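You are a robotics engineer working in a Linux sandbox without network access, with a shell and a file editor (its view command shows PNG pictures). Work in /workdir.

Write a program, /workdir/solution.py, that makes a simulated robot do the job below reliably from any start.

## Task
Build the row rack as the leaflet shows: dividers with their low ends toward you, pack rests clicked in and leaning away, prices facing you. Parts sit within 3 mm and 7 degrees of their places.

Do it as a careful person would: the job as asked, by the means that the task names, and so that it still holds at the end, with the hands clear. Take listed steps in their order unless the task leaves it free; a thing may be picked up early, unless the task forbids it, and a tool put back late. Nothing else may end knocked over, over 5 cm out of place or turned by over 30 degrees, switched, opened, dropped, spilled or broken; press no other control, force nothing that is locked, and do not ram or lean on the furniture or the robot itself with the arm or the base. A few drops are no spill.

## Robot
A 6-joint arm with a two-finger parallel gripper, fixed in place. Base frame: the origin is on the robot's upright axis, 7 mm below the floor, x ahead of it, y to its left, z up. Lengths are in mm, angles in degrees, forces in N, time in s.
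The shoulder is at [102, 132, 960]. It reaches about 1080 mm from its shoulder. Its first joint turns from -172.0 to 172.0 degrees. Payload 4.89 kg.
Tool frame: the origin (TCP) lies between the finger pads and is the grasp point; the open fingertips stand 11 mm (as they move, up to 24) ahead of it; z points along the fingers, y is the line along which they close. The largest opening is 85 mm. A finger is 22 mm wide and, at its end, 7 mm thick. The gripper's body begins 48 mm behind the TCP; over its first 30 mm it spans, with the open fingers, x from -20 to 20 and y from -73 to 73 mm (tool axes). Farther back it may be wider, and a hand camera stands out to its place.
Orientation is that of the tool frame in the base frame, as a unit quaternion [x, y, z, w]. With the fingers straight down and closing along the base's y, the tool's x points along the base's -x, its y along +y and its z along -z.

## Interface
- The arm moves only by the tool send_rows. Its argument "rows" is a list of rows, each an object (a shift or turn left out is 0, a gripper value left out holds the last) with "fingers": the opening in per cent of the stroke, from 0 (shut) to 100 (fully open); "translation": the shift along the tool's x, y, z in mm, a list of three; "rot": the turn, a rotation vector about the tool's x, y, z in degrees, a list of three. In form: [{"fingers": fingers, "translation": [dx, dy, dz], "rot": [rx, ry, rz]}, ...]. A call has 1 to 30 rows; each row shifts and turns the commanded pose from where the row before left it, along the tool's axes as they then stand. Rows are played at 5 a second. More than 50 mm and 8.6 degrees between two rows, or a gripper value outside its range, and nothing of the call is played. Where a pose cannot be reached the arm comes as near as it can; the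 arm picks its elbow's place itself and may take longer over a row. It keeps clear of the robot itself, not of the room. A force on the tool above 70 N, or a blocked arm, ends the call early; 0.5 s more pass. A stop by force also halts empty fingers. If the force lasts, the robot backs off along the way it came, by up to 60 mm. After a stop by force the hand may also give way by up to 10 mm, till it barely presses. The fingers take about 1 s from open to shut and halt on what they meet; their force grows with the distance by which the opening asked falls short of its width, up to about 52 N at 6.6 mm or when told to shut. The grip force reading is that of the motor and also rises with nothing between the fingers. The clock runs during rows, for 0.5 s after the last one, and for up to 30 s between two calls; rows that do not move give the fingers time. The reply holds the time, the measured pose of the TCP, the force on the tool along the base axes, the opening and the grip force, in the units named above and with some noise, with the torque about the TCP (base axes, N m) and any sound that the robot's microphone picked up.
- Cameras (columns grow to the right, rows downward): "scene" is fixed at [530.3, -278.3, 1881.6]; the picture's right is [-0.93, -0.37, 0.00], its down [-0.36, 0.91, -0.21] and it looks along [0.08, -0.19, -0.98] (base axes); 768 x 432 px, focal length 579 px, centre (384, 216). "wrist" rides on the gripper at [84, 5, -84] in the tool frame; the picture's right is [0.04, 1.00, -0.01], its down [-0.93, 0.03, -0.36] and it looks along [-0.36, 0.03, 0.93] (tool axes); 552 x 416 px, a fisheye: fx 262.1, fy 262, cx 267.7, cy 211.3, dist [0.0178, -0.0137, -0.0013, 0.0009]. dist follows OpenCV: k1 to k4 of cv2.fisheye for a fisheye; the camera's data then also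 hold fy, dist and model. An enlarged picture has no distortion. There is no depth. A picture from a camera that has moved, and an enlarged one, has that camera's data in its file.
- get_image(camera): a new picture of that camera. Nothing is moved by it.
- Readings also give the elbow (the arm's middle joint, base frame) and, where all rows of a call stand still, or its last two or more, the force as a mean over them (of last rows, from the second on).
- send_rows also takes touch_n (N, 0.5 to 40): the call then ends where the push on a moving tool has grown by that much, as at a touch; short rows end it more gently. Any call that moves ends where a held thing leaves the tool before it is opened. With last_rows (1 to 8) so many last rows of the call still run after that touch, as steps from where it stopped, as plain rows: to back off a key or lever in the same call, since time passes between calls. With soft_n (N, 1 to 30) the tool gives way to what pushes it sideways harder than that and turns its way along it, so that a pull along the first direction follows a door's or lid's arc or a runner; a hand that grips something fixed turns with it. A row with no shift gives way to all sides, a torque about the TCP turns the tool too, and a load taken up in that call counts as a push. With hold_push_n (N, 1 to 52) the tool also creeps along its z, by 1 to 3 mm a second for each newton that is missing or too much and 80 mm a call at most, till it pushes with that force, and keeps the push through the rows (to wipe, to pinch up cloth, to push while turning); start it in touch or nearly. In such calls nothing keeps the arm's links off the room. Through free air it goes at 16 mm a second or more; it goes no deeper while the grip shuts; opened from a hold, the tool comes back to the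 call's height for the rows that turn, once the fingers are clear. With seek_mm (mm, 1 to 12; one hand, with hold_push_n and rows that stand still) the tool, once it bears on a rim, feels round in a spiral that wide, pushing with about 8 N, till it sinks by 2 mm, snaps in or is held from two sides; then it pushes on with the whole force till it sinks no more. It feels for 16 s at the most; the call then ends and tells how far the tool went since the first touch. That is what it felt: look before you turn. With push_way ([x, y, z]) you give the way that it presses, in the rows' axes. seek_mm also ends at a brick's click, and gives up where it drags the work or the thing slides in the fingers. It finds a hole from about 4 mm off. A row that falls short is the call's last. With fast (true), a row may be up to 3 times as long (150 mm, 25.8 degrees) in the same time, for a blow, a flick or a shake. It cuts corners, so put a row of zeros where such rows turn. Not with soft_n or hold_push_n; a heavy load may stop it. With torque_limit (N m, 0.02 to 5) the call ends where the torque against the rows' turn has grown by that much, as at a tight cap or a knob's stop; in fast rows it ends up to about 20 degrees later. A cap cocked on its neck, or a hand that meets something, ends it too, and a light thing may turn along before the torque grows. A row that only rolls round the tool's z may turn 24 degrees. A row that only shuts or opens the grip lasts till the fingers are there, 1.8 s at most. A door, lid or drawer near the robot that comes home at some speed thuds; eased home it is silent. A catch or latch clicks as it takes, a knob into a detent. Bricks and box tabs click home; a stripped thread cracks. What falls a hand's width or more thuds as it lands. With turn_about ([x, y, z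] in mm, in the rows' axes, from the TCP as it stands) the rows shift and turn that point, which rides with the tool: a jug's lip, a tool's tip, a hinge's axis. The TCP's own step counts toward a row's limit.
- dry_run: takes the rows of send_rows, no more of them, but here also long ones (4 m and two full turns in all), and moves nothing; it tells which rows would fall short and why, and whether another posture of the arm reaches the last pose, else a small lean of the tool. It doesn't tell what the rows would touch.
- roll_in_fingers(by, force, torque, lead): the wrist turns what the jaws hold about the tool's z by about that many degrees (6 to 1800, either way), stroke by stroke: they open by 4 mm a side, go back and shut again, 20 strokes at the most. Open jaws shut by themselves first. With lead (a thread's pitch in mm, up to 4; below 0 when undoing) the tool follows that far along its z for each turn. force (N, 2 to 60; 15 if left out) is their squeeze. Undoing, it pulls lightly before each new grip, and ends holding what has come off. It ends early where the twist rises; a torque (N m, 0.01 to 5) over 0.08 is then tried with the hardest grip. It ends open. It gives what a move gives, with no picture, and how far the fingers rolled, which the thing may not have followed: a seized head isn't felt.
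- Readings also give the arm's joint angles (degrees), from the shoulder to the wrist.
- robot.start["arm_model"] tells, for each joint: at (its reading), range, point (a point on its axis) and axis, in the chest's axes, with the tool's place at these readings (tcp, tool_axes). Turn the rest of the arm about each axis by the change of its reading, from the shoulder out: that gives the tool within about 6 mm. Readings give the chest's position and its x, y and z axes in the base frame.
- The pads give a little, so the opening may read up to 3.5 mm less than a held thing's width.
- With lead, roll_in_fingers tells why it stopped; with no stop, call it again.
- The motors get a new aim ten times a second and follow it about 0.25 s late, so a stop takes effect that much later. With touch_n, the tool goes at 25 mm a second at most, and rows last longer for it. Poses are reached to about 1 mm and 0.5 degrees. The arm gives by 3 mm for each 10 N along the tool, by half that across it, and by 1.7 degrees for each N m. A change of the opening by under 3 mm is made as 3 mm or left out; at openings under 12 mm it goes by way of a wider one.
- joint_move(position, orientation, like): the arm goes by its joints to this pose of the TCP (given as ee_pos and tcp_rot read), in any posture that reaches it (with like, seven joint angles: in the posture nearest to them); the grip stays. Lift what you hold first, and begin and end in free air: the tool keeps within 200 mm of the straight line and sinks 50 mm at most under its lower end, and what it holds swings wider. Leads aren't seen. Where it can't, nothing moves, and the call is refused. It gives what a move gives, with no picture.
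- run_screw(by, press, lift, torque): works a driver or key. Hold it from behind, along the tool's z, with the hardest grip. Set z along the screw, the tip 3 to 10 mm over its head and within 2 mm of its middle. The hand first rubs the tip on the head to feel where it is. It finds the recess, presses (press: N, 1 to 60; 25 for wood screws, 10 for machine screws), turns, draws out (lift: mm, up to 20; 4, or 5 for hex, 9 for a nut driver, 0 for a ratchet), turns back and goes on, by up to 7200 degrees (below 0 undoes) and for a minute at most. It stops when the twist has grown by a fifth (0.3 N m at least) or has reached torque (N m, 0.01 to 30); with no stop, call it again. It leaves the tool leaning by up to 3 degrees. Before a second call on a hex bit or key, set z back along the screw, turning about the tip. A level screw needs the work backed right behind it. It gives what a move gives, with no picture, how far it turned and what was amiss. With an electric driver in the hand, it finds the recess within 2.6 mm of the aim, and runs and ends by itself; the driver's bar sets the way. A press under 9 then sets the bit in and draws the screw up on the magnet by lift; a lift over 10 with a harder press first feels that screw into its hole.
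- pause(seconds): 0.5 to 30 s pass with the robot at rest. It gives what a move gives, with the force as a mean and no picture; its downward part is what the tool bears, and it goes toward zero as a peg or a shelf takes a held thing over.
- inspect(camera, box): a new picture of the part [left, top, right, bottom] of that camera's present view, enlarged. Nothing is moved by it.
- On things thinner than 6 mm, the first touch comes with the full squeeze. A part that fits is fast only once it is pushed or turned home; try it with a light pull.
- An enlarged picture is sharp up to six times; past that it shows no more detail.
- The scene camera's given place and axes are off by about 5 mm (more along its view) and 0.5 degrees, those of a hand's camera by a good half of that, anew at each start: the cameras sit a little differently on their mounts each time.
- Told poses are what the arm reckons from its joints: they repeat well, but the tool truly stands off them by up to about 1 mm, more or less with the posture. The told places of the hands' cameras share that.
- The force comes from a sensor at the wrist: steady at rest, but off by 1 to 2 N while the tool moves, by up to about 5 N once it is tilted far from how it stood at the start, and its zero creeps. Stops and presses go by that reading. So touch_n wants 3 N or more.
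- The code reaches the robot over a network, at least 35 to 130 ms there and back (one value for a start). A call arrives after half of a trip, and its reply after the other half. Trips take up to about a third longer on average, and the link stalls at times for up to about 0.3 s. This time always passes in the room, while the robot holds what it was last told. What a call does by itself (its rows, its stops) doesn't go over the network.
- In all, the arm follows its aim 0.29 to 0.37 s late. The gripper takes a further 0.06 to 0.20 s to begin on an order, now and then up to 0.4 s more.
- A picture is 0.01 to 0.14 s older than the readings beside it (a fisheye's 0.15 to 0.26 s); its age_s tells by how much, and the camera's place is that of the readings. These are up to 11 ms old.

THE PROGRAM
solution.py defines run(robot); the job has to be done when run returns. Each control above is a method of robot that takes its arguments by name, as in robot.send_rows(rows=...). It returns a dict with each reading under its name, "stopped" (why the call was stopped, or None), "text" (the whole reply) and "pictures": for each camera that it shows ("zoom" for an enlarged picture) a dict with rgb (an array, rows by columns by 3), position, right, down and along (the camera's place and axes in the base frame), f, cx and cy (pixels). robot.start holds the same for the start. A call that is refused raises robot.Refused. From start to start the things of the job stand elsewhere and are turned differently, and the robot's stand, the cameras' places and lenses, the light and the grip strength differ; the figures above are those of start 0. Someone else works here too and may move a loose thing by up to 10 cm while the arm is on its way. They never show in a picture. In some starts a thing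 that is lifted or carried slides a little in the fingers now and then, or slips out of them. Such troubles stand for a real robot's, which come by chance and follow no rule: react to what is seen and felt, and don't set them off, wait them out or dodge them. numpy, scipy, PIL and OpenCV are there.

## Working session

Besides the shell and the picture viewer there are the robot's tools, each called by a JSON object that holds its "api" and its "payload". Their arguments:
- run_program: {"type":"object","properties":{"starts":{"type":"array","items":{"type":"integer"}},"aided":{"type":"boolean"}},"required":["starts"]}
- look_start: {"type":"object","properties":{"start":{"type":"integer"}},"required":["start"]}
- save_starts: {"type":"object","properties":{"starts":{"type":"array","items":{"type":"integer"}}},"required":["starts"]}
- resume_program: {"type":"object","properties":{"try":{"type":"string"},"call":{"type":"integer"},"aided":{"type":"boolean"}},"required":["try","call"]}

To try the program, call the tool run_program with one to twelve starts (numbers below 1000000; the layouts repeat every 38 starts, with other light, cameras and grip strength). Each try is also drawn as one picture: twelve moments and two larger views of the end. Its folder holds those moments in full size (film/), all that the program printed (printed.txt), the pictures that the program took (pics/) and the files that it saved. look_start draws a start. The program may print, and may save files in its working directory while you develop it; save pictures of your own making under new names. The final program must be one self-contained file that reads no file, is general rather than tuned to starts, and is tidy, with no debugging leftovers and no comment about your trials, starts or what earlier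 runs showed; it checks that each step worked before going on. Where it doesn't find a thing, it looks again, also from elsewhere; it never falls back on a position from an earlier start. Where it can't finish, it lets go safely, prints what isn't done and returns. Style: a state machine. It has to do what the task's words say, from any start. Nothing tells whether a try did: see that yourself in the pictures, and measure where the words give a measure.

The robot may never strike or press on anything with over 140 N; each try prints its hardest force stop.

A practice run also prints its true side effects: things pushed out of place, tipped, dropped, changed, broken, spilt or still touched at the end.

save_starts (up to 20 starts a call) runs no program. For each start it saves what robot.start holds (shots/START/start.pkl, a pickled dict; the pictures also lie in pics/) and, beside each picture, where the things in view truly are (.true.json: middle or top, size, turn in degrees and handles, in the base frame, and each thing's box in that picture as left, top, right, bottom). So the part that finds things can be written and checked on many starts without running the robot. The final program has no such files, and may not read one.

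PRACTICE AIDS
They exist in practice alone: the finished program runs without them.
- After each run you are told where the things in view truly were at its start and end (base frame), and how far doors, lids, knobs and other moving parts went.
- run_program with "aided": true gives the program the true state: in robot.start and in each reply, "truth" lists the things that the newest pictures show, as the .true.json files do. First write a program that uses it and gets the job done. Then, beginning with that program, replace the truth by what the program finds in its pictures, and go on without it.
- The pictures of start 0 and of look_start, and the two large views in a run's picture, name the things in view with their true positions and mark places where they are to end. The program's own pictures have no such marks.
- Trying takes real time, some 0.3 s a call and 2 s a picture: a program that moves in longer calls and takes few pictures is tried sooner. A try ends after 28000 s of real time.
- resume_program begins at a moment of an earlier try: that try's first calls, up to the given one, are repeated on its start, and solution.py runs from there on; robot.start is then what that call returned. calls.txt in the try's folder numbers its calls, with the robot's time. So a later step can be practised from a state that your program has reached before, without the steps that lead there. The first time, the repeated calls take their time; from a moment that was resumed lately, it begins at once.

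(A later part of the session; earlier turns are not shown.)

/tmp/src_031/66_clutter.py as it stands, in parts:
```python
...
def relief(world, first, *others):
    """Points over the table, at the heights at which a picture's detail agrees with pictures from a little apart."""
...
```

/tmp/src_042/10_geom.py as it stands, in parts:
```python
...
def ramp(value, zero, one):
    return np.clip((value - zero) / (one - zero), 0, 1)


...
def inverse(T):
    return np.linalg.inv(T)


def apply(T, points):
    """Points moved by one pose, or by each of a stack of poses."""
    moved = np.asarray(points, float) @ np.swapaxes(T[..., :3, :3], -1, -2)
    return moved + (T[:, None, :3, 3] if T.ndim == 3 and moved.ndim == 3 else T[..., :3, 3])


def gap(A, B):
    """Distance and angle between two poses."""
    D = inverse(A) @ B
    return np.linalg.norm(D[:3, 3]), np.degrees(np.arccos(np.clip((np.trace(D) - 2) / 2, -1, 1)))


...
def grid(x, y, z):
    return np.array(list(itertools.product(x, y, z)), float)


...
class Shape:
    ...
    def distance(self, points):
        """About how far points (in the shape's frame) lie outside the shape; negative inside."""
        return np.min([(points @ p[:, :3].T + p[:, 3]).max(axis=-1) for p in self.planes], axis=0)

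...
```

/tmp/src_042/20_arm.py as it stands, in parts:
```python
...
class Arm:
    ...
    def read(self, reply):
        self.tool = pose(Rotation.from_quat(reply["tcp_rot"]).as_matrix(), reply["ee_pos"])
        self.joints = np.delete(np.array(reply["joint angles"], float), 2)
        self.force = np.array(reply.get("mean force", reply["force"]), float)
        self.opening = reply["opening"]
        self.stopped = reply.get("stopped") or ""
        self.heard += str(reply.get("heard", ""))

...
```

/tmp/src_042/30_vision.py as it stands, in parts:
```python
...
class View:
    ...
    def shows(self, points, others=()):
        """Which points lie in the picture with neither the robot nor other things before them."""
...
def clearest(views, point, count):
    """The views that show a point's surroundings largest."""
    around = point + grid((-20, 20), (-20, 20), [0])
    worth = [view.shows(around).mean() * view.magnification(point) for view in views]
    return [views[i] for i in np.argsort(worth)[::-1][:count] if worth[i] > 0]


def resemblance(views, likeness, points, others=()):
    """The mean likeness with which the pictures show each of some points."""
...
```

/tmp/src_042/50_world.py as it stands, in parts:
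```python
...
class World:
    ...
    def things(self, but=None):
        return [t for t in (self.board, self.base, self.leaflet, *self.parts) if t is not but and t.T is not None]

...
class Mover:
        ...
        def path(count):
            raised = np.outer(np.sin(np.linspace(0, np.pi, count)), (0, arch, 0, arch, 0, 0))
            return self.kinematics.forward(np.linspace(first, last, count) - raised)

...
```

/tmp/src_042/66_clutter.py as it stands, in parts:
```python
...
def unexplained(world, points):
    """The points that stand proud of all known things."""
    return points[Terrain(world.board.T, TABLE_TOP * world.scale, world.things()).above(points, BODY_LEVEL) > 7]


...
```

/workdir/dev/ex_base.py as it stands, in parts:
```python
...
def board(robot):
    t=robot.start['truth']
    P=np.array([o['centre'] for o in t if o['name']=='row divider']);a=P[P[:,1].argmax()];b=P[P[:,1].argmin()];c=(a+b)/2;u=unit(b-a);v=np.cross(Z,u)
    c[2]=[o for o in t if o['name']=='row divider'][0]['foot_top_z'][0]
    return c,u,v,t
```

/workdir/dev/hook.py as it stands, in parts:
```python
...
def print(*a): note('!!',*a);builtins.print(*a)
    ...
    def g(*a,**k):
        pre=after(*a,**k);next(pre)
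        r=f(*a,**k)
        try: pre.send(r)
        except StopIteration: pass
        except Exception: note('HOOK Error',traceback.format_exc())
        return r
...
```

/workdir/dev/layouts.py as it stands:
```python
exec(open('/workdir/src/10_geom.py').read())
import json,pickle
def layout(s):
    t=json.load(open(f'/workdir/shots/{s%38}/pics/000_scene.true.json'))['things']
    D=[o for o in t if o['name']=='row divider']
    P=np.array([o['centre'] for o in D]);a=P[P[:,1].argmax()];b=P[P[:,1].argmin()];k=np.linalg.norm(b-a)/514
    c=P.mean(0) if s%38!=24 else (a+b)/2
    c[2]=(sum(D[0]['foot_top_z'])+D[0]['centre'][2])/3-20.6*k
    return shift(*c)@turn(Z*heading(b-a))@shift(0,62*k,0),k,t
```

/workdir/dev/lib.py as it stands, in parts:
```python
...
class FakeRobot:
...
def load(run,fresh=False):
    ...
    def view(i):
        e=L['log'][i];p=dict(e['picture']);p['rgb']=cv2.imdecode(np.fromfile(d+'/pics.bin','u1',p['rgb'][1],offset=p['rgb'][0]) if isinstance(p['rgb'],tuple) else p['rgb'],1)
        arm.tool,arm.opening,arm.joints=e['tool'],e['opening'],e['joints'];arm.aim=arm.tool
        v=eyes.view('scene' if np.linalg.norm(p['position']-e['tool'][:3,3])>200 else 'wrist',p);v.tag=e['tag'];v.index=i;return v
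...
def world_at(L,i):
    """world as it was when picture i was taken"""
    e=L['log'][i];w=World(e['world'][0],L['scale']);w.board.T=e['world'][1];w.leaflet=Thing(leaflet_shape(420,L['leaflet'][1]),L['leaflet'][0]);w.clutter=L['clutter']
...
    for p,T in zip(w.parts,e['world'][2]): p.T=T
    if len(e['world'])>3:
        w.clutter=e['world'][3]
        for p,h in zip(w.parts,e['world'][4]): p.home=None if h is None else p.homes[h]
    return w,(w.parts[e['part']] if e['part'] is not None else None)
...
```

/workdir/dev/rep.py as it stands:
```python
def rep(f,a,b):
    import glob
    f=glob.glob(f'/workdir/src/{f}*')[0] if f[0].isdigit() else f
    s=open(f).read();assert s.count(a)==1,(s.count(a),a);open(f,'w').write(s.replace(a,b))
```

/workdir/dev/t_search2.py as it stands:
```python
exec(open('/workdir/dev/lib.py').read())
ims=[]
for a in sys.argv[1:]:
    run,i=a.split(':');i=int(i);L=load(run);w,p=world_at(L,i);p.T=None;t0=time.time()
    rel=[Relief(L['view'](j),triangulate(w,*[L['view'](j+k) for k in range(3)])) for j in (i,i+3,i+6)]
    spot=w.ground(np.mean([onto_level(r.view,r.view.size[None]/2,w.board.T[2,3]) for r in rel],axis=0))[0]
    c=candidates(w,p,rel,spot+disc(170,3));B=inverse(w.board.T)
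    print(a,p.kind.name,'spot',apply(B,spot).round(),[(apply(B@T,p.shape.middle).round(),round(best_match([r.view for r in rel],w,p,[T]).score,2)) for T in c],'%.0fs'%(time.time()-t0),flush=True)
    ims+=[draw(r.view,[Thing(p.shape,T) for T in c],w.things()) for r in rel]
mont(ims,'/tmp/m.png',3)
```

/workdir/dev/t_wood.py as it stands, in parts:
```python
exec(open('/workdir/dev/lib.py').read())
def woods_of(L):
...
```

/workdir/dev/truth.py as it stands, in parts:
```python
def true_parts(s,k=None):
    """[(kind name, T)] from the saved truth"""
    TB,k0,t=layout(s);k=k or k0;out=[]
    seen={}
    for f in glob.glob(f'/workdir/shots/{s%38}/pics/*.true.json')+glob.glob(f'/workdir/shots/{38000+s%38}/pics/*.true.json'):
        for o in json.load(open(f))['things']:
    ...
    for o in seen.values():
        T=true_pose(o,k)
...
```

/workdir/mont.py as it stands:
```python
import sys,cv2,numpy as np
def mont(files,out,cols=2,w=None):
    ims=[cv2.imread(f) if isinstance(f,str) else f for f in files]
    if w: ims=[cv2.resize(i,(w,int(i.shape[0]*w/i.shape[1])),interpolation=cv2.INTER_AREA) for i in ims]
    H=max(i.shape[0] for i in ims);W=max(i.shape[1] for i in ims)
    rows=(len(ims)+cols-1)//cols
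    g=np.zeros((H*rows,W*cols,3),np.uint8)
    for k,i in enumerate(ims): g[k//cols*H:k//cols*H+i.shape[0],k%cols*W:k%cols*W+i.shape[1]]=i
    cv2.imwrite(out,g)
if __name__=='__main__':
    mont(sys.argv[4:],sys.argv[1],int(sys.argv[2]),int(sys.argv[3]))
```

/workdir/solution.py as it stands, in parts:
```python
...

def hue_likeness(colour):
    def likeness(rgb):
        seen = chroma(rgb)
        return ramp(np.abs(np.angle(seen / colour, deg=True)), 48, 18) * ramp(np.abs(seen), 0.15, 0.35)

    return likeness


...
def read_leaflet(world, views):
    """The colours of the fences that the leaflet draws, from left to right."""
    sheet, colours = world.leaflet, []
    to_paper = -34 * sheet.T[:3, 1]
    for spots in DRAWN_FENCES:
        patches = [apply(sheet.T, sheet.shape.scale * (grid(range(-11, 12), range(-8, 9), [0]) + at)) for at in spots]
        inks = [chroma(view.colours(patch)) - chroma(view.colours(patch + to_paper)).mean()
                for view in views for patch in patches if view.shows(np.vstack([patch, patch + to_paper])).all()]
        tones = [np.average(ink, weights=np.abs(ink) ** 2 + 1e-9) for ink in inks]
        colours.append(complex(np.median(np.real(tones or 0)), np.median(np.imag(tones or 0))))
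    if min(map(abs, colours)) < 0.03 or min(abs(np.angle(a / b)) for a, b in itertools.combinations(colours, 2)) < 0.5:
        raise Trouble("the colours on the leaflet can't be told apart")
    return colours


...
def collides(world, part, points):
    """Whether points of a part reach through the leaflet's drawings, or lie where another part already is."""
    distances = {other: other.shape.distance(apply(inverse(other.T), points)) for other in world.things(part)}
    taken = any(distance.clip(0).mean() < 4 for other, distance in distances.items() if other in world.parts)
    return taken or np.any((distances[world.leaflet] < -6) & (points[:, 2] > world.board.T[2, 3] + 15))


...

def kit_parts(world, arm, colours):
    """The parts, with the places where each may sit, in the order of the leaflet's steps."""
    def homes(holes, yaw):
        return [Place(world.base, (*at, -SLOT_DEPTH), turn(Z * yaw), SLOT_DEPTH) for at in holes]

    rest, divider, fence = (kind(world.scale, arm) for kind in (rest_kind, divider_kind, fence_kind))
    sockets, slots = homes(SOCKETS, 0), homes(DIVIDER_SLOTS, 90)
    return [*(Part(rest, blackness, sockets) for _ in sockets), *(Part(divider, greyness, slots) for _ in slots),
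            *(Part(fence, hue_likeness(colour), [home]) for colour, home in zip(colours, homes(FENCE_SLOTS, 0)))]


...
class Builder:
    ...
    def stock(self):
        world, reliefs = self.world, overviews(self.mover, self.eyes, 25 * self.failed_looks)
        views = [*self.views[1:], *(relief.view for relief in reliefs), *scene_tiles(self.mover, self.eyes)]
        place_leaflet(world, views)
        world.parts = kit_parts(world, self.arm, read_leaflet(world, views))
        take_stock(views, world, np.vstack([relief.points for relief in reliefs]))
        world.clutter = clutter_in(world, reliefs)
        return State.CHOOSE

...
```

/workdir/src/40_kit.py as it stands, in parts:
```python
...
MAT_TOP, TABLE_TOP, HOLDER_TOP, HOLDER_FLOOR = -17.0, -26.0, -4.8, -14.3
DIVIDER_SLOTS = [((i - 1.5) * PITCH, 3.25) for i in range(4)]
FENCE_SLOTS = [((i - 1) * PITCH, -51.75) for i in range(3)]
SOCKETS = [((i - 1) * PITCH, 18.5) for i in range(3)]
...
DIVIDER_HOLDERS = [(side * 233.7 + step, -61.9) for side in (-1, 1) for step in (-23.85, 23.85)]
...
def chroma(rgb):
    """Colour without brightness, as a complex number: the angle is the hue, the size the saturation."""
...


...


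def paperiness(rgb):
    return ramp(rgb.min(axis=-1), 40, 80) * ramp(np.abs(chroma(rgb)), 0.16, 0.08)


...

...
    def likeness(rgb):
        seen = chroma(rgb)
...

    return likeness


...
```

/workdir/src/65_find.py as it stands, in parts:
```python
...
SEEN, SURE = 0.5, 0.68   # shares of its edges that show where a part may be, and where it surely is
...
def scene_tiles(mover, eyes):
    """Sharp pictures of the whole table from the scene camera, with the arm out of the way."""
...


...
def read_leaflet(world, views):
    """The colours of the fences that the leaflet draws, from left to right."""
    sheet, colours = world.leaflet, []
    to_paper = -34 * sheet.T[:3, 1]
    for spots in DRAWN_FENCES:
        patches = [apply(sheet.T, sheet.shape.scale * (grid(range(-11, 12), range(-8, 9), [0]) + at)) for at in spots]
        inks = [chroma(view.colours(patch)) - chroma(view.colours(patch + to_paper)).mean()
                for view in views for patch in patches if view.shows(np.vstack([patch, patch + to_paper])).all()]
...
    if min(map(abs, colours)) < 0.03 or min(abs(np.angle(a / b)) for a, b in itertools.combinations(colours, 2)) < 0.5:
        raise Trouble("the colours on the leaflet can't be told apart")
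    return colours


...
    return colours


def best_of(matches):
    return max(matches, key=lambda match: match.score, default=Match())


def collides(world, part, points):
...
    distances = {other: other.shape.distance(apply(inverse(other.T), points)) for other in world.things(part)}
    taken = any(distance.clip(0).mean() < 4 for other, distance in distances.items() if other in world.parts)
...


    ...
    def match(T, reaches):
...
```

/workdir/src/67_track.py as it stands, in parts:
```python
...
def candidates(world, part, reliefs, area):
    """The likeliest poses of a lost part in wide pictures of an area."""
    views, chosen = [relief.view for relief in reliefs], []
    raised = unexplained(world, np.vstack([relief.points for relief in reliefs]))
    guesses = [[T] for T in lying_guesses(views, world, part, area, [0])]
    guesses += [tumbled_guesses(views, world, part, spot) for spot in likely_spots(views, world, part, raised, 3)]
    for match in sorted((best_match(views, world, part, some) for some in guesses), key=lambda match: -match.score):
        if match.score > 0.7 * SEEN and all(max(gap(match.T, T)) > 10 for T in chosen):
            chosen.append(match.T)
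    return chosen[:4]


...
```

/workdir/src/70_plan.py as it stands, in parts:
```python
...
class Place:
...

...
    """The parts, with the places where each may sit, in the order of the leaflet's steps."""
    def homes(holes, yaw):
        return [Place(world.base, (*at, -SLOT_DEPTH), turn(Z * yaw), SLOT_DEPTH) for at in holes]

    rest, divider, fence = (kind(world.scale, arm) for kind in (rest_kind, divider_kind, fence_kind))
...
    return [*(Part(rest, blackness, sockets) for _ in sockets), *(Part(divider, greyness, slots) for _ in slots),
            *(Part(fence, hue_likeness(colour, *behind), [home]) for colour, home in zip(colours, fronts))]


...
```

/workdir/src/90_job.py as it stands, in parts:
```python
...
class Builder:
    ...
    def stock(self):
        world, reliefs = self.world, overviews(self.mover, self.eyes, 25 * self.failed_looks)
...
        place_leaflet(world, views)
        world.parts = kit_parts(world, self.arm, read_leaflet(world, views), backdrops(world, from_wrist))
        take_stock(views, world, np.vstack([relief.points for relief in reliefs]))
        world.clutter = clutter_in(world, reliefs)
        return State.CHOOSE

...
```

```bash
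cd /workdir && cp -r src /tmp/src_042 && python - <<'E'
exec(open('dev/rep.py').read())
rep('40','''def hue_likeness(colour):
    def likeness(rgb):
        seen = chroma(rgb)
        return ramp(np.abs(np.angle(seen / colour, deg=True)), 48, 18) * ramp(np.abs(seen), 0.15, 0.35)
''','''def hue_likeness(colour, wood, table):
    """Of a colour's hue, but not coloured like the holders' wood, and better not like the table."""
    def likeness(rgb):
        seen = chroma(rgb)
        apart = ramp(np.abs(seen - wood), 0.06, 0.13) * (0.6 + 0.4 * ramp(np.abs(seen - table), 0.06, 0.13))
        return apart * ramp(np.abs(np.angle(seen / colour, deg=True)), 48, 18) * ramp(np.abs(seen), 0.15, 0.35)
''')
rep('40','''def paperiness(rgb):''','''def median_chroma(tones):
    return complex(np.median(np.real(tones)), np.median(np.imag(tones))) if len(tones) else 0j


def paperiness(rgb):''')
rep('65','''        tones = [np.average(ink, weights=np.abs(ink) ** 2 + 1e-9) for ink in inks]
        colours.append(complex(np.median(np.real(tones or 0)), np.median(np.imag(tones or 0))))
''','''        colours.append(median_chroma([np.average(ink, weights=np.abs(ink) ** 2 + 1e-9) for ink in inks]))
''')
rep('65','''def best_of(matches):''','''def backdrops(world, views):
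    """The colours of the holders' wood and of the table."""
    holders = np.vstack([grid((-9, 9), range(-50, 51, 10), [-1]) + (*at, 0) for at in DIVIDER_HOLDERS])
    table, colours = grid(range(-300, 301, 30), range(-340, -219, 30), [TABLE_TOP]), []
    for points in (apply(world.board.T, world.scale * spots) for spots in (holders, table)):
        tones = np.concatenate([chroma(view.colours(points[view.shows(points)])) for view in views])
        colours.append(median_chroma(tones[np.abs(tones) > 0.18]))
    return colours


def best_of(matches):''')
rep('65','''    """Whether points of a part reach through the leaflet's drawings, or lie where another part already is."""
''','''    """Whether points of a part reach through the table or the leaflet's drawings, or lie where another part is."""
''')
rep('65','''    return taken or np.any((distances[world.leaflet] < -6) & (points[:, 2] > world.board.T[2, 3] + 15))
''','''    heights = points[:, 2] - world.board.T[2, 3]
    return taken or heights.mean() < TABLE_TOP - 6 or np.any((distances[world.leaflet] < -6) & (heights > 15))
''')
rep('70','def kit_parts(world, arm, colours):','def kit_parts(world, arm, colours, behind):')
rep('70','''    sockets, slots = homes(SOCKETS, 0), homes(DIVIDER_SLOTS, 90)
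''','''    sockets, slots, fronts = homes(SOCKETS, 0), homes(DIVIDER_SLOTS, 90), homes(FENCE_SLOTS, 0)
''')
rep('70','''hue_likeness(colour), [home]) for colour, home in zip(colours, homes(FENCE_SLOTS, 0)))]''','''hue_likeness(colour, *behind), [home]) for colour, home in zip(colours, fronts))]''')
rep('90','''        views = [*self.views[1:], *(relief.view for relief in reliefs), *scene_tiles(self.mover, self.eyes)]
''','''        from_wrist = [relief.view for relief in reliefs]
        views = [*self.views[1:], *from_wrist, *scene_tiles(self.mover, self.eyes)]
''')
rep('90','read_leaflet(world, views))','read_leaflet(world, views), backdrops(world, from_wrist))')
rep('dev/lib.py',"    w.parts=kit_parts(w,L['arm'],L['colours'])\n","""    if 'behind' not in L: L['behind']=backdrops(w,[L['view'](j) for j in [j for j,q in enumerate(L['log']) if q['tag']=='stock'][:-4:3]])
    w.parts=kit_parts(w,L['arm'],L['colours'],L['behind'])
""")
E
cat > dev/t_wood2.py <<'E'
# colour score of the yellow fence at its true poses, and of the empty holders
exec(open('/workdir/dev/lib.py').read())
for d in sorted(sum((glob.glob(f'/workdir/runs/{r}*') for r in sys.argv[1:]),[])):
    try: L=load(os.path.basename(d))
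    except Exception as e: print(d,e);continue
    log=L['log'];i0=next(i for i,e in enumerate(log) if e['tag']=='locate');w,_=world_at(L,i0);p=w.parts[8]
    old=hue_likeness(L['colours'][1],9,9);inner=0.8*p.shape.points[::4]+0.2*p.shape.points.mean(axis=0)
    def sc(views,T): return '%.2f>%.2f'%tuple(resemblance(clearest(views,apply(T,p.shape.middle),7),l,apply(T,inner),w.things(p)).mean() for l in(old,p.likeness))
    st=[j for j,e in enumerate(log) if e['tag']=='stock'];views=L['tagged']('survey')[1:]+[L['view'](j) for j in st[:-4:3]+st[-4:]]
    out=[sc(views,p.T) if p.T is not None else '-']
    for i in range(3,len(log)):
        e=log[i-1]
        if e['part']==8 and e['tag'] in('locate','search') and (log[i]['tag'] not in('locate','search') or log[i]['part']!=8) and len(out)<6:
            for q,T in zip(w.parts,log[i]['world'][2]): q.T=T
            if p.T is not None: out.append(sc([L['view'](j) for j in range(i-3,i)],p.T))
    wood=[]
    for i,e in enumerate(log):
        if e['tag'] in('locate','inspect','search'):
            for q,T in zip(w.parts,e['world'][2]): q.T=T
            v=L['view'](i)
            for s in(-1,1):
                pts=apply(w.board.T,w.scale*(grid((-16,0,16),range(-40,41,10),[-1])+(s*233.7,-61.9,0)));sh=v.shows(pts+Z,w.things())
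                if sh.sum()>12: wood.append(p.likeness(v.colours(pts[sh])).mean())
    print(os.path.basename(d)[9:],np.angle(L['behind'],1).round(),np.abs(L['behind']),*out,'wood',np.percentile(wood,[50,90,100]),flush=True)
E
(python dev/t_wood2.py 042 038 > /tmp/a.txt 2>&1 & python dev/t_wood2.py 040 039 > /tmp/b.txt 2>&1; wait); cat /tmp/a.txt /tmp/b.txt
```

```text
114001 [40. 42.] [0.33 0.38] 0.93>0.86 0.87>0.84 0.51>0.40 wood [0.   0.03 0.03]
114002 [35. 45.] [0.33 0.32] 0.90>0.85 0.86>0.84 0.57>0.42 0.53>0.43 wood [0.   0.02 0.04]
114004 [32. 43.] [0.32 0.36] 0.58>0.53 0.51>0.49 0.53>0.40 wood [0.   0.01 0.03]
114005 [38. 28.] [0.32 0.26] 0.94>0.90 0.88>0.87 0.57>0.47 wood [0.   0.05 0.08]
114007 [36. 21.] [0.35 0.29] 0.57>0.57 0.55>0.54 0.54>0.54 wood [0.   0.16 0.5 ]
114009 [30. 27.] [0.32 0.3 ] 0.57>0.57 0.55>0.54 0.55>0.54 wood [0.   0.   0.03]
114011 [36. 37.] [0.33 0.33] 0.56>0.55 0.54>0.53 0.53>0.53 wood [0.   0.03 0.07]
114018 [29. 36.] [0.29 0.38] 0.58>0.57 0.54>0.53 0.57>0.53 wood [0.   0.01 0.02]
114019 [32. 19.] [0.3 0.3] 0.94>0.92 0.89>0.89 0.55>0.54 wood [0.   0.01 0.02]
114021 [34. 38.] [0.35 0.27] 0.56>0.55 0.55>0.54 0.57>0.54 wood [0.   0.07 0.09]
114030 [32. 46.] [0.3  0.34] 0.59>0.57 0.55>0.54 0.52>0.49 wood [0.   0.02 0.03]
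114036 [27. 46.] [0.28 0.45] 0.57>0.50 0.53>0.50 0.53>0.41 wood [0.   0.03 0.05]
152001 [26. 21.] [0.3  0.33] 0.96>0.96 0.87>0.86 0.81>0.00 0.79>0.00 0.82>0.00 0.79>0.00 wood [0.   0.   0.01]
152002 [29. 26.] [0.33 0.38] 0.89>0.88 0.85>0.85 0.57>0.56 wood [0.   0.01 0.03]
152004 [29. 43.] [0.28 0.33] 0.57>0.56 0.54>0.54 0.54>0.52 wood [0. 0. 0.]
152005 [37. 28.] [0.34 0.26] 0.96>0.92 0.88>0.86 0.57>0.47 wood [0.   0.06 0.09]
152009 [37. 35.] [0.33 0.31] 0.58>0.42 0.55>0.48 0.54>0.23 wood [0.   0.01 0.06]
152011 [38. 32.] [0.31 0.28] 0.59>0.58 0.54>0.54 0.53>0.52 wood [0.   0.01 0.02]
152018 [29. 44.] [0.25 0.35] 0.57>0.54 0.52>0.49 0.57>0.51 wood [0. 0. 0.]
152019 [27. 23.] [0.33 0.29] 0.93>0.93 0.87>0.84 0.57>0.57 wood [0.   0.02 0.03]
152021 [33. 43.] [0.35 0.31] 0.55>0.52 0.55>0.52 0.57>0.41 wood [0.   0.06 0.11]
152030 [29. 44.] [0.26 0.35] 0.58>0.48 0.55>0.53 0.54>0.43 wood [0.   0.   0.03]
152031 [37. 38.] [0.31 0.38] 0.54>0.51 0.51>0.51 0.54>0.49 wood [0.   0.04 0.08]
152034 [28. 42.] [0.34 0.4 ] 0.58>0.54 0.54>0.53 0.54>0.44 wood [0.   0.01 0.03]
114000 [37. 32.] [0.35 0.35] 0.56>0.55 0.55>0.54 0.57>0.47 wood [0.01 0.09 0.13]
114003 [35. 32.] [0.36 0.27] 0.57>0.53 0.53>0.52 0.55>0.34 wood [0.01 0.06 0.17]
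114006 [34. 20.] [0.31 0.34] 0.58>0.56 0.54>0.52 0.57>0.49 wood [0.   0.03 0.09]
114008 [32. 29.] [0.26 0.34] 0.90>0.85 0.84>0.80 0.53>0.50 wood [0. 0. 0.]
114010 [34. 42.] [0.3  0.35] 0.42>0.39 0.34>0.32 0.53>0.52 0.54>0.48 wood [0.   0.01 0.01]
114012 [29. 40.] [0.3 0.4] 0.47>0.42 0.55>0.54 0.54>0.48 wood [0.   0.01 0.02]
114013 [36. 23.] [0.32 0.35] 0.56>0.54 0.53>0.52 0.52>0.45 wood [0.   0.05 0.09]
114014 [31. 40.] [0.36 0.43] 0.57>0.57 0.54>0.54 0.54>0.53 wood [0.   0.03 0.17]
114015 [37. 33.] [0.34 0.35] 0.51>0.37 0.52>0.48 0.51>0.22 wood [0.   0.03 0.12]
114016 [34. 24.] [0.31 0.34] 0.88>0.85 0.89>0.89 0.57>0.56 wood [0.   0.09 0.19]
114017 [39. 24.] [0.29 0.31] 0.57>0.56 0.55>0.55 0.53>0.51 wood [0.   0.03 0.05]
114023 [35. 40.] [0.3  0.33] 0.89>0.82 0.87>0.87 0.56>0.50 wood [0.   0.01 0.03]
114020 [34. 36.] [0.28 0.37] 0.57>0.54 0.52>0.51 0.54>0.44 wood [0. 0. 0.]
114022 [26. 37.] [0.29 0.36] 0.56>0.55 0.53>0.53 0.56>0.53 wood [0.   0.01 0.01]
114025 [38. 23.] [0.3  0.26] 0.56>0.54 0.52>0.49 0.53>0.43 wood [0.   0.03 0.07]
114026 [26. 41.] [0.27 0.29] 0.94>0.92 0.87>0.87 0.54>0.51 wood [0.   0.   0.01]
114027 [38. 43.] [0.31 0.34] 0.57>0.56 0.52>0.52 0.54>0.49 wood [0.   0.04 0.06]
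114028 [30. 25.] [0.29 0.31] 0.56>0.54 0.54>0.54 0.54>0.53 wood [0.   0.01 0.08]
114029 [39. 33.] [0.35 0.31] 0.56>0.55 0.52>0.50 0.51>0.42 wood [0.01 0.18 0.22]
114031 [31. 46.] [0.26 0.34] 0.48>0.36 0.52>0.50 0.39>0.38 0.84>0.80 0.91>0.91 0.66>0.65 wood [0.   0.   0.06]
114032 [28. 46.] [0.26 0.36] 0.55>0.47 0.55>0.51 0.53>0.42 wood [0.   0.   0.07]
114033 [36. 29.] [0.35 0.32] 0.85>0.67 0.87>0.87 0.57>0.41 wood [0.01 0.09 0.13]
114035 [26. 39.] [0.25 0.28] 0.58>0.57 0.54>0.53 0.57>0.54 wood [0. 0. 0.]
114037 [31. 19.] [0.28 0.3 ] 0.91>0.90 0.89>0.89 0.57>0.57 wood [0.   0.01 0.03]
```

```bash
cd /workdir && cat > dev/t_wood3.py <<'E'
exec(open('/workdir/dev/lib.py').read())
D={}
for d in sorted(sum((glob.glob(f'/workdir/runs/{r}*') for r in sys.argv[2:]),[])):
    try: L=load(os.path.basename(d));log=L['log'];i0=next(i for i,e in enumerate(log) if e['tag']=='locate');w,_=world_at(L,i0)
    except Exception as e: print(d,e);continue
    p=w.parts[8];inner=0.8*p.shape.points[::4]+0.2*p.shape.points.mean(axis=0);fence=[];wood=[]
    for i in range(3,len(log)+1):
        e=log[i-1];n=log[min(i,len(log)-1)]
        if e['part']==8 and e['tag'] in('locate','search') and (n['tag'] not in('locate','search') or n['part']!=8) or i==len(log) and e['tag']=='inspect':
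            if '152001' in d and i>159: continue
            for q,T in zip(w.parts,n['world'][2]): q.T=T
            if p.T is not None:
                pts=apply(p.T,inner);fence.append((i,np.vstack([v.colours(pts[v.shows(pts,w.things(p))]) for v in map(L['view'],range(i-3,i))])))
    for i,e in enumerate(log):
        if e['tag'] in('locate','inspect','search'):
            for q,T in zip(w.parts,e['world'][2]): q.T=T
            v=L['view'](i)
            for s in(-1,1):
                pts=apply(w.board.T,w.scale*(grid((-16,0,16),range(-40,41,10),[-1])+(s*233.7,-61.9,0)));sh=v.shows(pts+Z,w.things())
                if sh.sum()>12: wood.append(v.colours(pts[sh]))
    D[os.path.basename(d)]=(L['colours'][1],L['behind'],fence,wood)
pickle.dump(D,open(sys.argv[1],'wb'))
E
(python dev/t_wood3.py /tmp/a.pk 042 038 037 & python dev/t_wood3.py /tmp/b.pk 040 039 033; wait)
cat > dev/t_wood4.py <<'E'
exec(open('/workdir/dev/lib.py').read())
D={**pickle.load(open('/tmp/a.pk','rb')),**pickle.load(open('/tmp/b.pk','rb'))}
def an(c,w,h,s): r=np.log(c/w+1e-9);return np.hypot(np.degrees(r.imag)/h,r.real/s)
F={'iso.06.13':lambda c,w,t:ramp(abs(c-w),.06,.13),'iso.05.10':lambda c,w,t:ramp(abs(c-w),.05,.10),'iso.04.09':lambda c,w,t:ramp(abs(c-w),.04,.09),
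'iso.05.10t':lambda c,w,t:ramp(abs(c-w),.05,.10)*(.6+.4*ramp(abs(c-t),.05,.10)),
'an5,.15':lambda c,w,t:ramp(an(c,w,5,.15),1,2),'an4,.15':lambda c,w,t:ramp(an(c,w,4,.15),1,2),'an4,.2':lambda c,w,t:ramp(an(c,w,4,.2),1,2),'an4,.2t':lambda c,w,t:ramp(an(c,w,4,.2),1,2)*(.6+.4*ramp(an(c,t,4,.2),1,2))}
for n,f in F.items():
    fs=[];ws=[]
    for k,(col,(w,t),fence,wood) in D.items():
        old=hue_likeness(col,9,9);g=lambda rgb:(old(rgb)*f(chroma(rgb),w,t)).mean()
        fs+=[(round(g(r),2),round(old(r).mean(),2),k[:3]+k[9:],i) for i,r in fence if len(r) and old(r).mean()>.3];ws+=[g(r) for r in wood]
    print(n,'wood',np.percentile(ws,[50,90,97,99.5]),'fence',' '.join('%.2f/%.2f@%s:%d'%x for x in sorted(fs)[:7]))
E
python dev/t_wood4.py
```

```text
iso.06.13 wood [0.   0.03 0.1  0.42] fence 0.26/0.58@03376016:333 0.31/0.66@039114015:311 0.39/0.67@03376016:451 0.42/0.92@039114015:288 0.42/0.96@042152009:213 0.45/0.89@042152009:224 0.57/0.88@040114025:236
iso.05.10 wood [0.01 0.12 0.23 0.47] fence 0.28/0.58@03376016:333 0.42/0.67@03376016:451 0.46/0.66@039114015:311 0.54/0.96@042152009:213 0.60/0.92@039114015:288 0.61/0.89@042152009:224 0.64/0.70@038114007:345
iso.04.09 wood [0.02 0.23 0.38 0.54] fence 0.32/0.58@03376016:333 0.43/0.67@03376016:451 0.53/0.66@039114015:311 0.63/0.96@042152009:213 0.65/0.70@038114007:345 0.67/0.89@042152009:224 0.68/0.71@038114021:168
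iso.05.10t wood [0.   0.1  0.19 0.47] fence 0.27/0.58@03376016:333 0.41/0.67@03376016:451 0.45/0.66@039114015:311 0.54/0.96@042152009:213 0.58/0.74@038114036:199 0.59/0.92@039114015:288 0.60/0.89@042152009:224
an5,.15 wood [0.01 0.11 0.21 0.43] fence 0.36/0.58@03376016:333 0.45/0.67@03376016:451 0.62/0.66@039114015:311 0.65/0.70@038114007:345 0.69/0.69@039114010:175 0.69/0.96@042152009:213 0.70/0.70@03376027:461
an4,.15 wood [0.02 0.13 0.23 0.46] fence 0.39/0.58@03376016:333 0.46/0.67@03376016:451 0.66/0.66@039114015:311 0.66/0.70@038114007:345 0.69/0.69@039114010:175 0.70/0.70@03376027:461 0.71/0.71@038114021:168
an4,.2 wood [0.   0.04 0.1  0.42] fence 0.32/0.58@03376016:333 0.44/0.67@03376016:451 0.65/0.66@039114015:311 0.65/0.70@038114007:345 0.69/0.69@039114010:175 0.70/0.70@03376027:461 0.71/0.71@038114021:168
an4,.2t wood [0.   0.04 0.08 0.42] fence 0.29/0.58@03376016:333 0.43/0.67@03376016:451 0.53/0.74@038114036:199 0.65/0.66@039114015:311 0.65/0.70@038114007:345 0.69/0.69@039114010:175 0.70/0.70@03376027:461
```

```bash
cd /workdir && python - <<'E'
exec(open('dev/rep.py').read())
rep('40','''def hue_likeness(colour, wood, table):''','''def unlike(seen, colour):
    """How clearly chromas differ from a colour, in hue or in saturation."""
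    return ramp(np.hypot(np.angle(seen / colour, deg=True) / 4, np.log(np.abs(seen / colour) + 1e-9) / 0.2), 1, 2)


def hue_likeness(colour, wood, table):''')
rep('40','''ramp(np.abs(seen - wood), 0.06, 0.13) * (0.6 + 0.4 * ramp(np.abs(seen - table), 0.06, 0.13))''','''unlike(seen, wood) * (0.6 + 0.4 * unlike(seen, table))''')
rep('40','if len(tones) else 0j','if len(tones) else 1e-9')
E
(python dev/t_wood2.py 042 038 > /tmp/a.txt 2>&1 & python dev/t_wood2.py 040 039 > /tmp/b.txt 2>&1; wait); cat /tmp/a.txt /tmp/b.txt | grep -E ">0\.[0-3]"; python dev/t_search2.py 042_start152001:160 042_start152001:194 042_start152001:231 040_start114031:337 033_start76016:210 037_start76037:218
```

```text
114036 [27. 46.] [0.28 0.45] 0.57>0.45 0.53>0.46 0.53>0.39 wood [0.03 0.07 0.08]
152001 [26. 21.] [0.3  0.33] 0.96>0.96 0.87>0.87 0.81>0.00 0.79>0.00 0.82>0.00 0.79>0.00 wood [0.   0.   0.03]
114010 [34. 42.] [0.3  0.35] 0.42>0.42 0.34>0.34 0.53>0.53 0.54>0.54 wood [0.01 0.02 0.02]
114031 [31. 46.] [0.26 0.34] 0.48>0.39 0.52>0.50 0.39>0.38 0.84>0.79 0.91>0.91 0.66>0.66 wood [0.01 0.03 0.1 ]
042_start152001:160 fence spot [-104. -111.  -17.] [(array([-115., -199.,  -16.]), np.float64(0.87)), (array([-115., -199.,  -16.]), np.float64(0.86)), (array([-115., -199.,  -16.]), np.float64(0.86)), (array([369.,  27., -27.]), np.float64(0.79))] 45s
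042_start152001:194 fence spot [-257.    5.   -1.] [(array([-349.,  113.,  -29.]), np.float64(0.55)), (array([-386.,  110.,  -26.]), np.float64(0.52)), (array([-347.,  145.,  -26.]), np.float64(0.51)), (array([-349.,  114.,  -23.]), np.float64(0.5))] 33s
042_start152001:231 fence spot [-258.    1.   -1.] [(array([-387.,  111.,  -27.]), np.float64(0.52)), (array([-380.,  110.,  -27.]), np.float64(0.48)), (array([-349.,  113.,  -23.]), np.float64(0.46)), (array([-489.,   47.,   -4.]), np.float64(0.45))] 25s
040_start114031:337 fence spot [ 36. -61.   0.] [(array([  84., -113.,    1.]), np.float64(0.64)), (array([  83., -114.,    1.]), np.float64(0.64)), (array([  83., -114.,    1.]), np.float64(0.64)), (array([  84., -114.,    2.]), np.float64(0.64))] 39s
033_start76016:210 fence spot [ -67. -146.   -2.] [(array([412., 128.,   4.]), np.float64(0.8)), (array([  -1., -189.,  -17.]), np.float64(0.76)), (array([  -1., -189.,  -17.]), np.float64(0.76)), (array([369.,  63.,  17.]), np.float64(0.76))] 47s
037_start76037:218 fence spot [  51. -166.  -17.] [(array([  78., -100.,    1.]), np.float64(0.92)), (array([  78., -100.,    1.]), np.float64(0.92)), (array([  77., -100.,   -4.]), np.float64(0.83)), (array([ 72., -92.,  -4.]), np.float64(0.79))] 56s
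```

View /tmp/m.png

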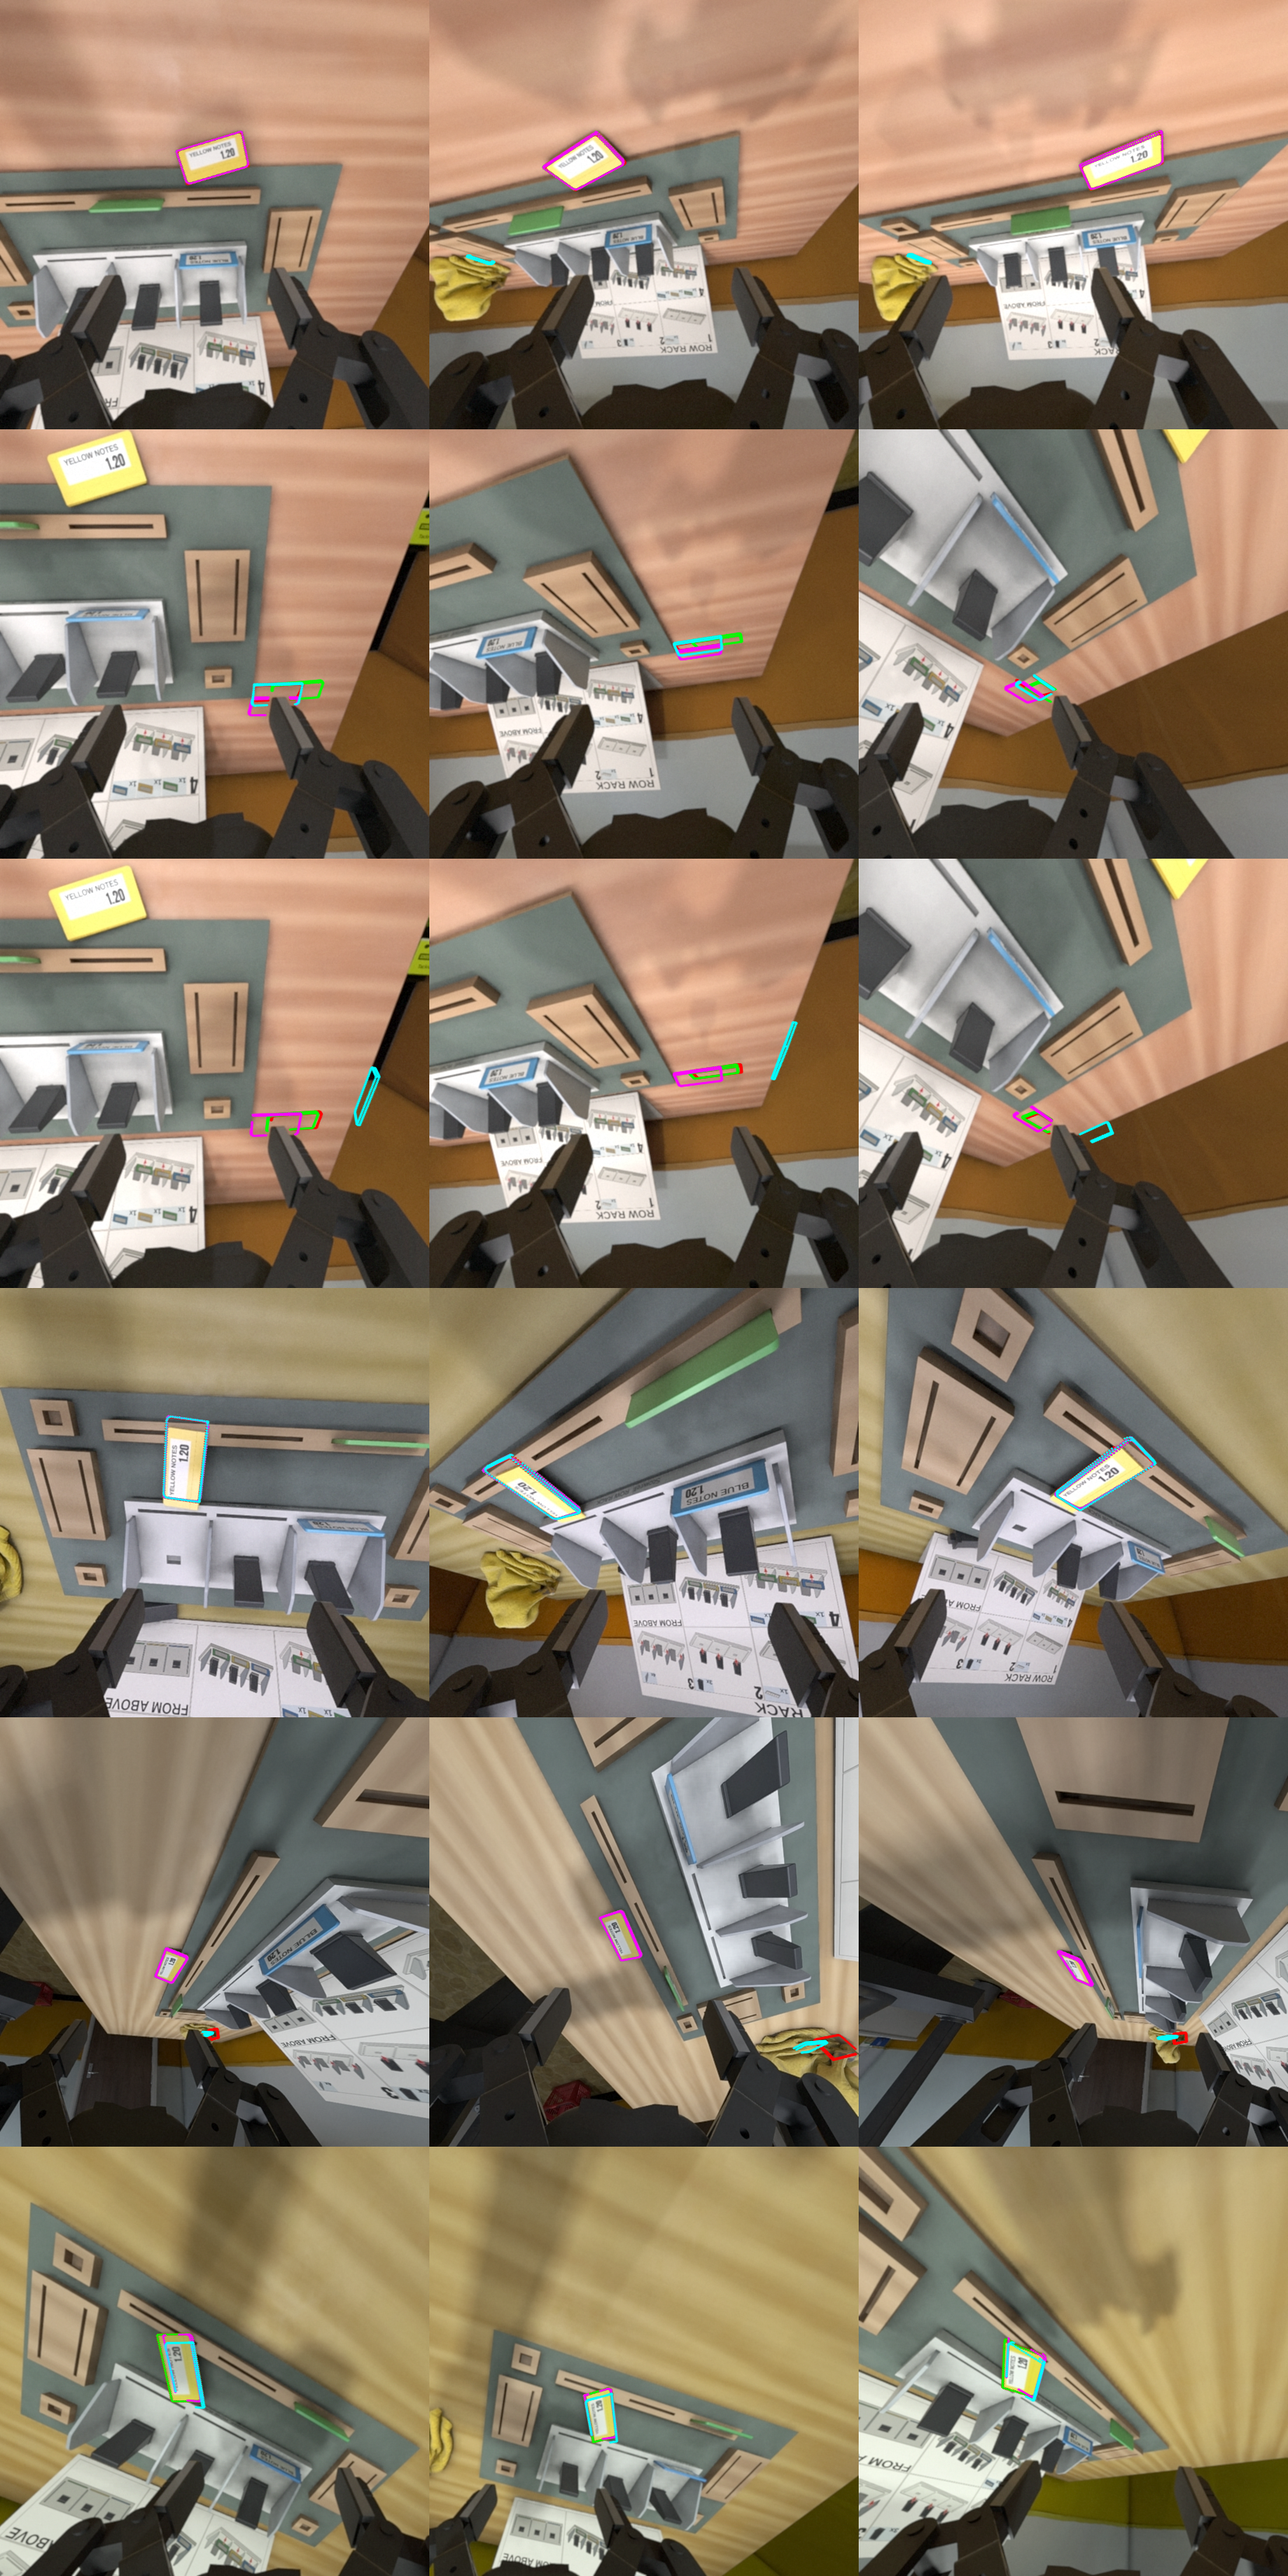

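```bash
cd /workdir && cat src/66_clutter.py && python - <<'E'
exec(open('dev/rep.py').read())
rep('67','''    raised = unexplained(world, np.vstack([relief.points for relief in reliefs]))
''','''    raised = unexplained(world, np.vstack([relief.points for relief in reliefs]))
    raised = raised[KDTree(area[:, :2]).query(raised[:, :2])[0] < 100]
    if part.last_spot is not None:   # what stood about while the part was seen elsewhere is something else
        raised = raised[KDTree(world.clutter).query(raised)[0] > 8]
''')
rep('67','''        if match.score > 0.7 * SEEN and all(max(gap(match.T, T)) > 10 for T in chosen):
''','''        corners = apply(match.T, part.shape.corners)
        if match.score > 0.7 * SEEN and all(part.shape.distance(apply(inverse(T), corners)).max() > 4 for T in chosen):
''')
E
python -c "
from scipy.spatial import KDTree;import numpy as np
print(KDTree(np.zeros((0,3))).query(np.ones((2,3))), KDTree(np.ones((3,3))).query(np.zeros((0,3))))"
(python dev/t_search2.py 042_start152001:160 042_start152001:179 040_start114031:337 > /tmp/a.txt 2>&1 &  python dev/t_search2.py  033_start76016:210 037_start76037:218 033_start76036:255 > /tmp/b.txt 2>&1; wait); cat /tmp/a.txt /tmp/b.txt | sed 's/np.float64//g;s/array//g'
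```

```text
# --------------------------------------------------------------------------- what else stands on the table

def neighbours(points, among, radius):
    return KDTree(among).query_ball_point(points, radius, return_length=True)


def triangulate(world, first, *others):
    """Points over the table, at the heights at which a picture's detail agrees with pictures from a little apart."""
    def blur(image, sigma):
        return cv2.GaussianBlur(image, (0, 0), sigma)

    heights = world.on_board(0, 0, TABLE_TOP)[2, 3] + np.arange(-12, 180, 3)
    detail, *beside = (blur(view.tone, 1.0) - blur(view.tone, 3.0) for view in (first, *others))
    square, size = np.float32(first.centre + block(0, 0, 100, 100, [0])[:, :2]), tuple(first.size.tolist())
    best, least, rival, below = np.full((4, *size[::-1]), np.inf, np.float32)
    recent = collections.deque()
    for height in heights:
        cost = 0
        for view, image in zip(others, beside):
            warp = cv2.getPerspectiveTransform(np.float32(view.project(onto_level(first, square, height))), square)
            cost += cv2.transform(np.square(cv2.warpPerspective(image, warp, size) - detail), np.ones((1, 3)))
        cost = blur(cost, 2)
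        recent.append(cost)
        if len(recent) > 6:   # the best height's rival is the best of those that are six steps or more off it
            below = np.minimum(below, recent.popleft())
        rival = np.where(cost < least, below, np.where(height - best > 17, np.minimum(rival, cost), rival))
        best[cost < least], least = height, np.minimum(least, cost)
    sure = (least < 0.4 * blur(dot(detail, detail), 2)) & (rival > 2.2 * least + 0.008)
    slope = cv2.morphologyEx(blur(first.tone, 1.0), cv2.MORPH_GRADIENT, np.ones((3, 3))).sum(axis=2)
    sure &= slope > 0.7 * cv2.dilate(slope, np.ones((17, 17)))   # only the edge itself that made the match
    points = onto_level(first, np.argwhere(sure)[:, ::-1], best[sure, None])
    return points[first.shows(points) & (neighbours(points, points, 7) > 9)]


def unexplained(world, points):
    """The points that stand proud of all known things."""
    return points[Terrain(world.board.T, TABLE_TOP * world.scale, world.things()).above(points, BODY_LEVEL) > 7]


def clutter_in(world, reliefs):
    """Points on unknown things: those that reliefs agree on or few show against the bare table, and any near them."""
    reliefs = [Relief(view, unexplained(world, points)) for view, points in reliefs]
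    points = np.vstack([some for _, some in reliefs])
    agreeing = sum(neighbours(points, some, 9) > 2 for _, some in reliefs)
    showing = sum(view.shows(points) for view, _ in reliefs)
    bare = np.concatenate([view.shows(5 * some - 4 * view.eye, world.things()) for view, some in reliefs])
    real = (agreeing > 1 + (showing > 6)) | (bare & (showing < 3))
    for _ in range(3):
        real = neighbours(points, points[real], 18) > 0
    return points[real]
(array([inf, inf]), array([0, 0])) (array([], dtype=float64), array([], dtype=int64))
042_start152001:160 fence spot [-104. -111.  -17.] [(([-115., -199.,  -16.]), (0.87)), (([-115., -201.,  -25.]), (0.7)), (([-125., -201.,  -18.]), (0.68)), (([-123., -202.,  -24.]), (0.56))] 43s
042_start152001:179 fence spot [-222.    7.   -1.] [(([-115., -200.,  -17.]), (0.82)), (([-404.,   -1.,  -28.]), (0.46))] 33s
040_start114031:337 fence spot [ 36. -61.   0.] [(([  84., -113.,    1.]), (0.64)), (([ 87., -78.,   2.]), (0.5)), (([-193.,  -10.,   48.]), (0.49)), (([ 88., -71.,   2.]), (0.49))] 57s
033_start76016:210 fence spot [ -67. -146.   -2.] [(([  -1., -189.,  -17.]), (0.76)), (([  -2., -190.,  -13.]), (0.75)), (([   8., -190.,  -13.]), (0.7)), (([  12., -186.,  -25.]), (0.69))] 58s
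037_start76037:218 fence spot [  51. -166.  -17.] [(([  78., -100.,    1.]), (0.92)), (([  77., -100.,   -4.]), (0.83)), (([ 72., -92.,  -4.]), (0.79)), (([  83., -108.,    1.]), (0.77))] 56s
033_start76036:255 fence spot [ -85. -121.   -2.] [(([-77., -97., -15.]), (0.97)), (([-86., -99., -15.]), (0.78)), (([213., -75.,   6.]), (0.4))] 38s
```

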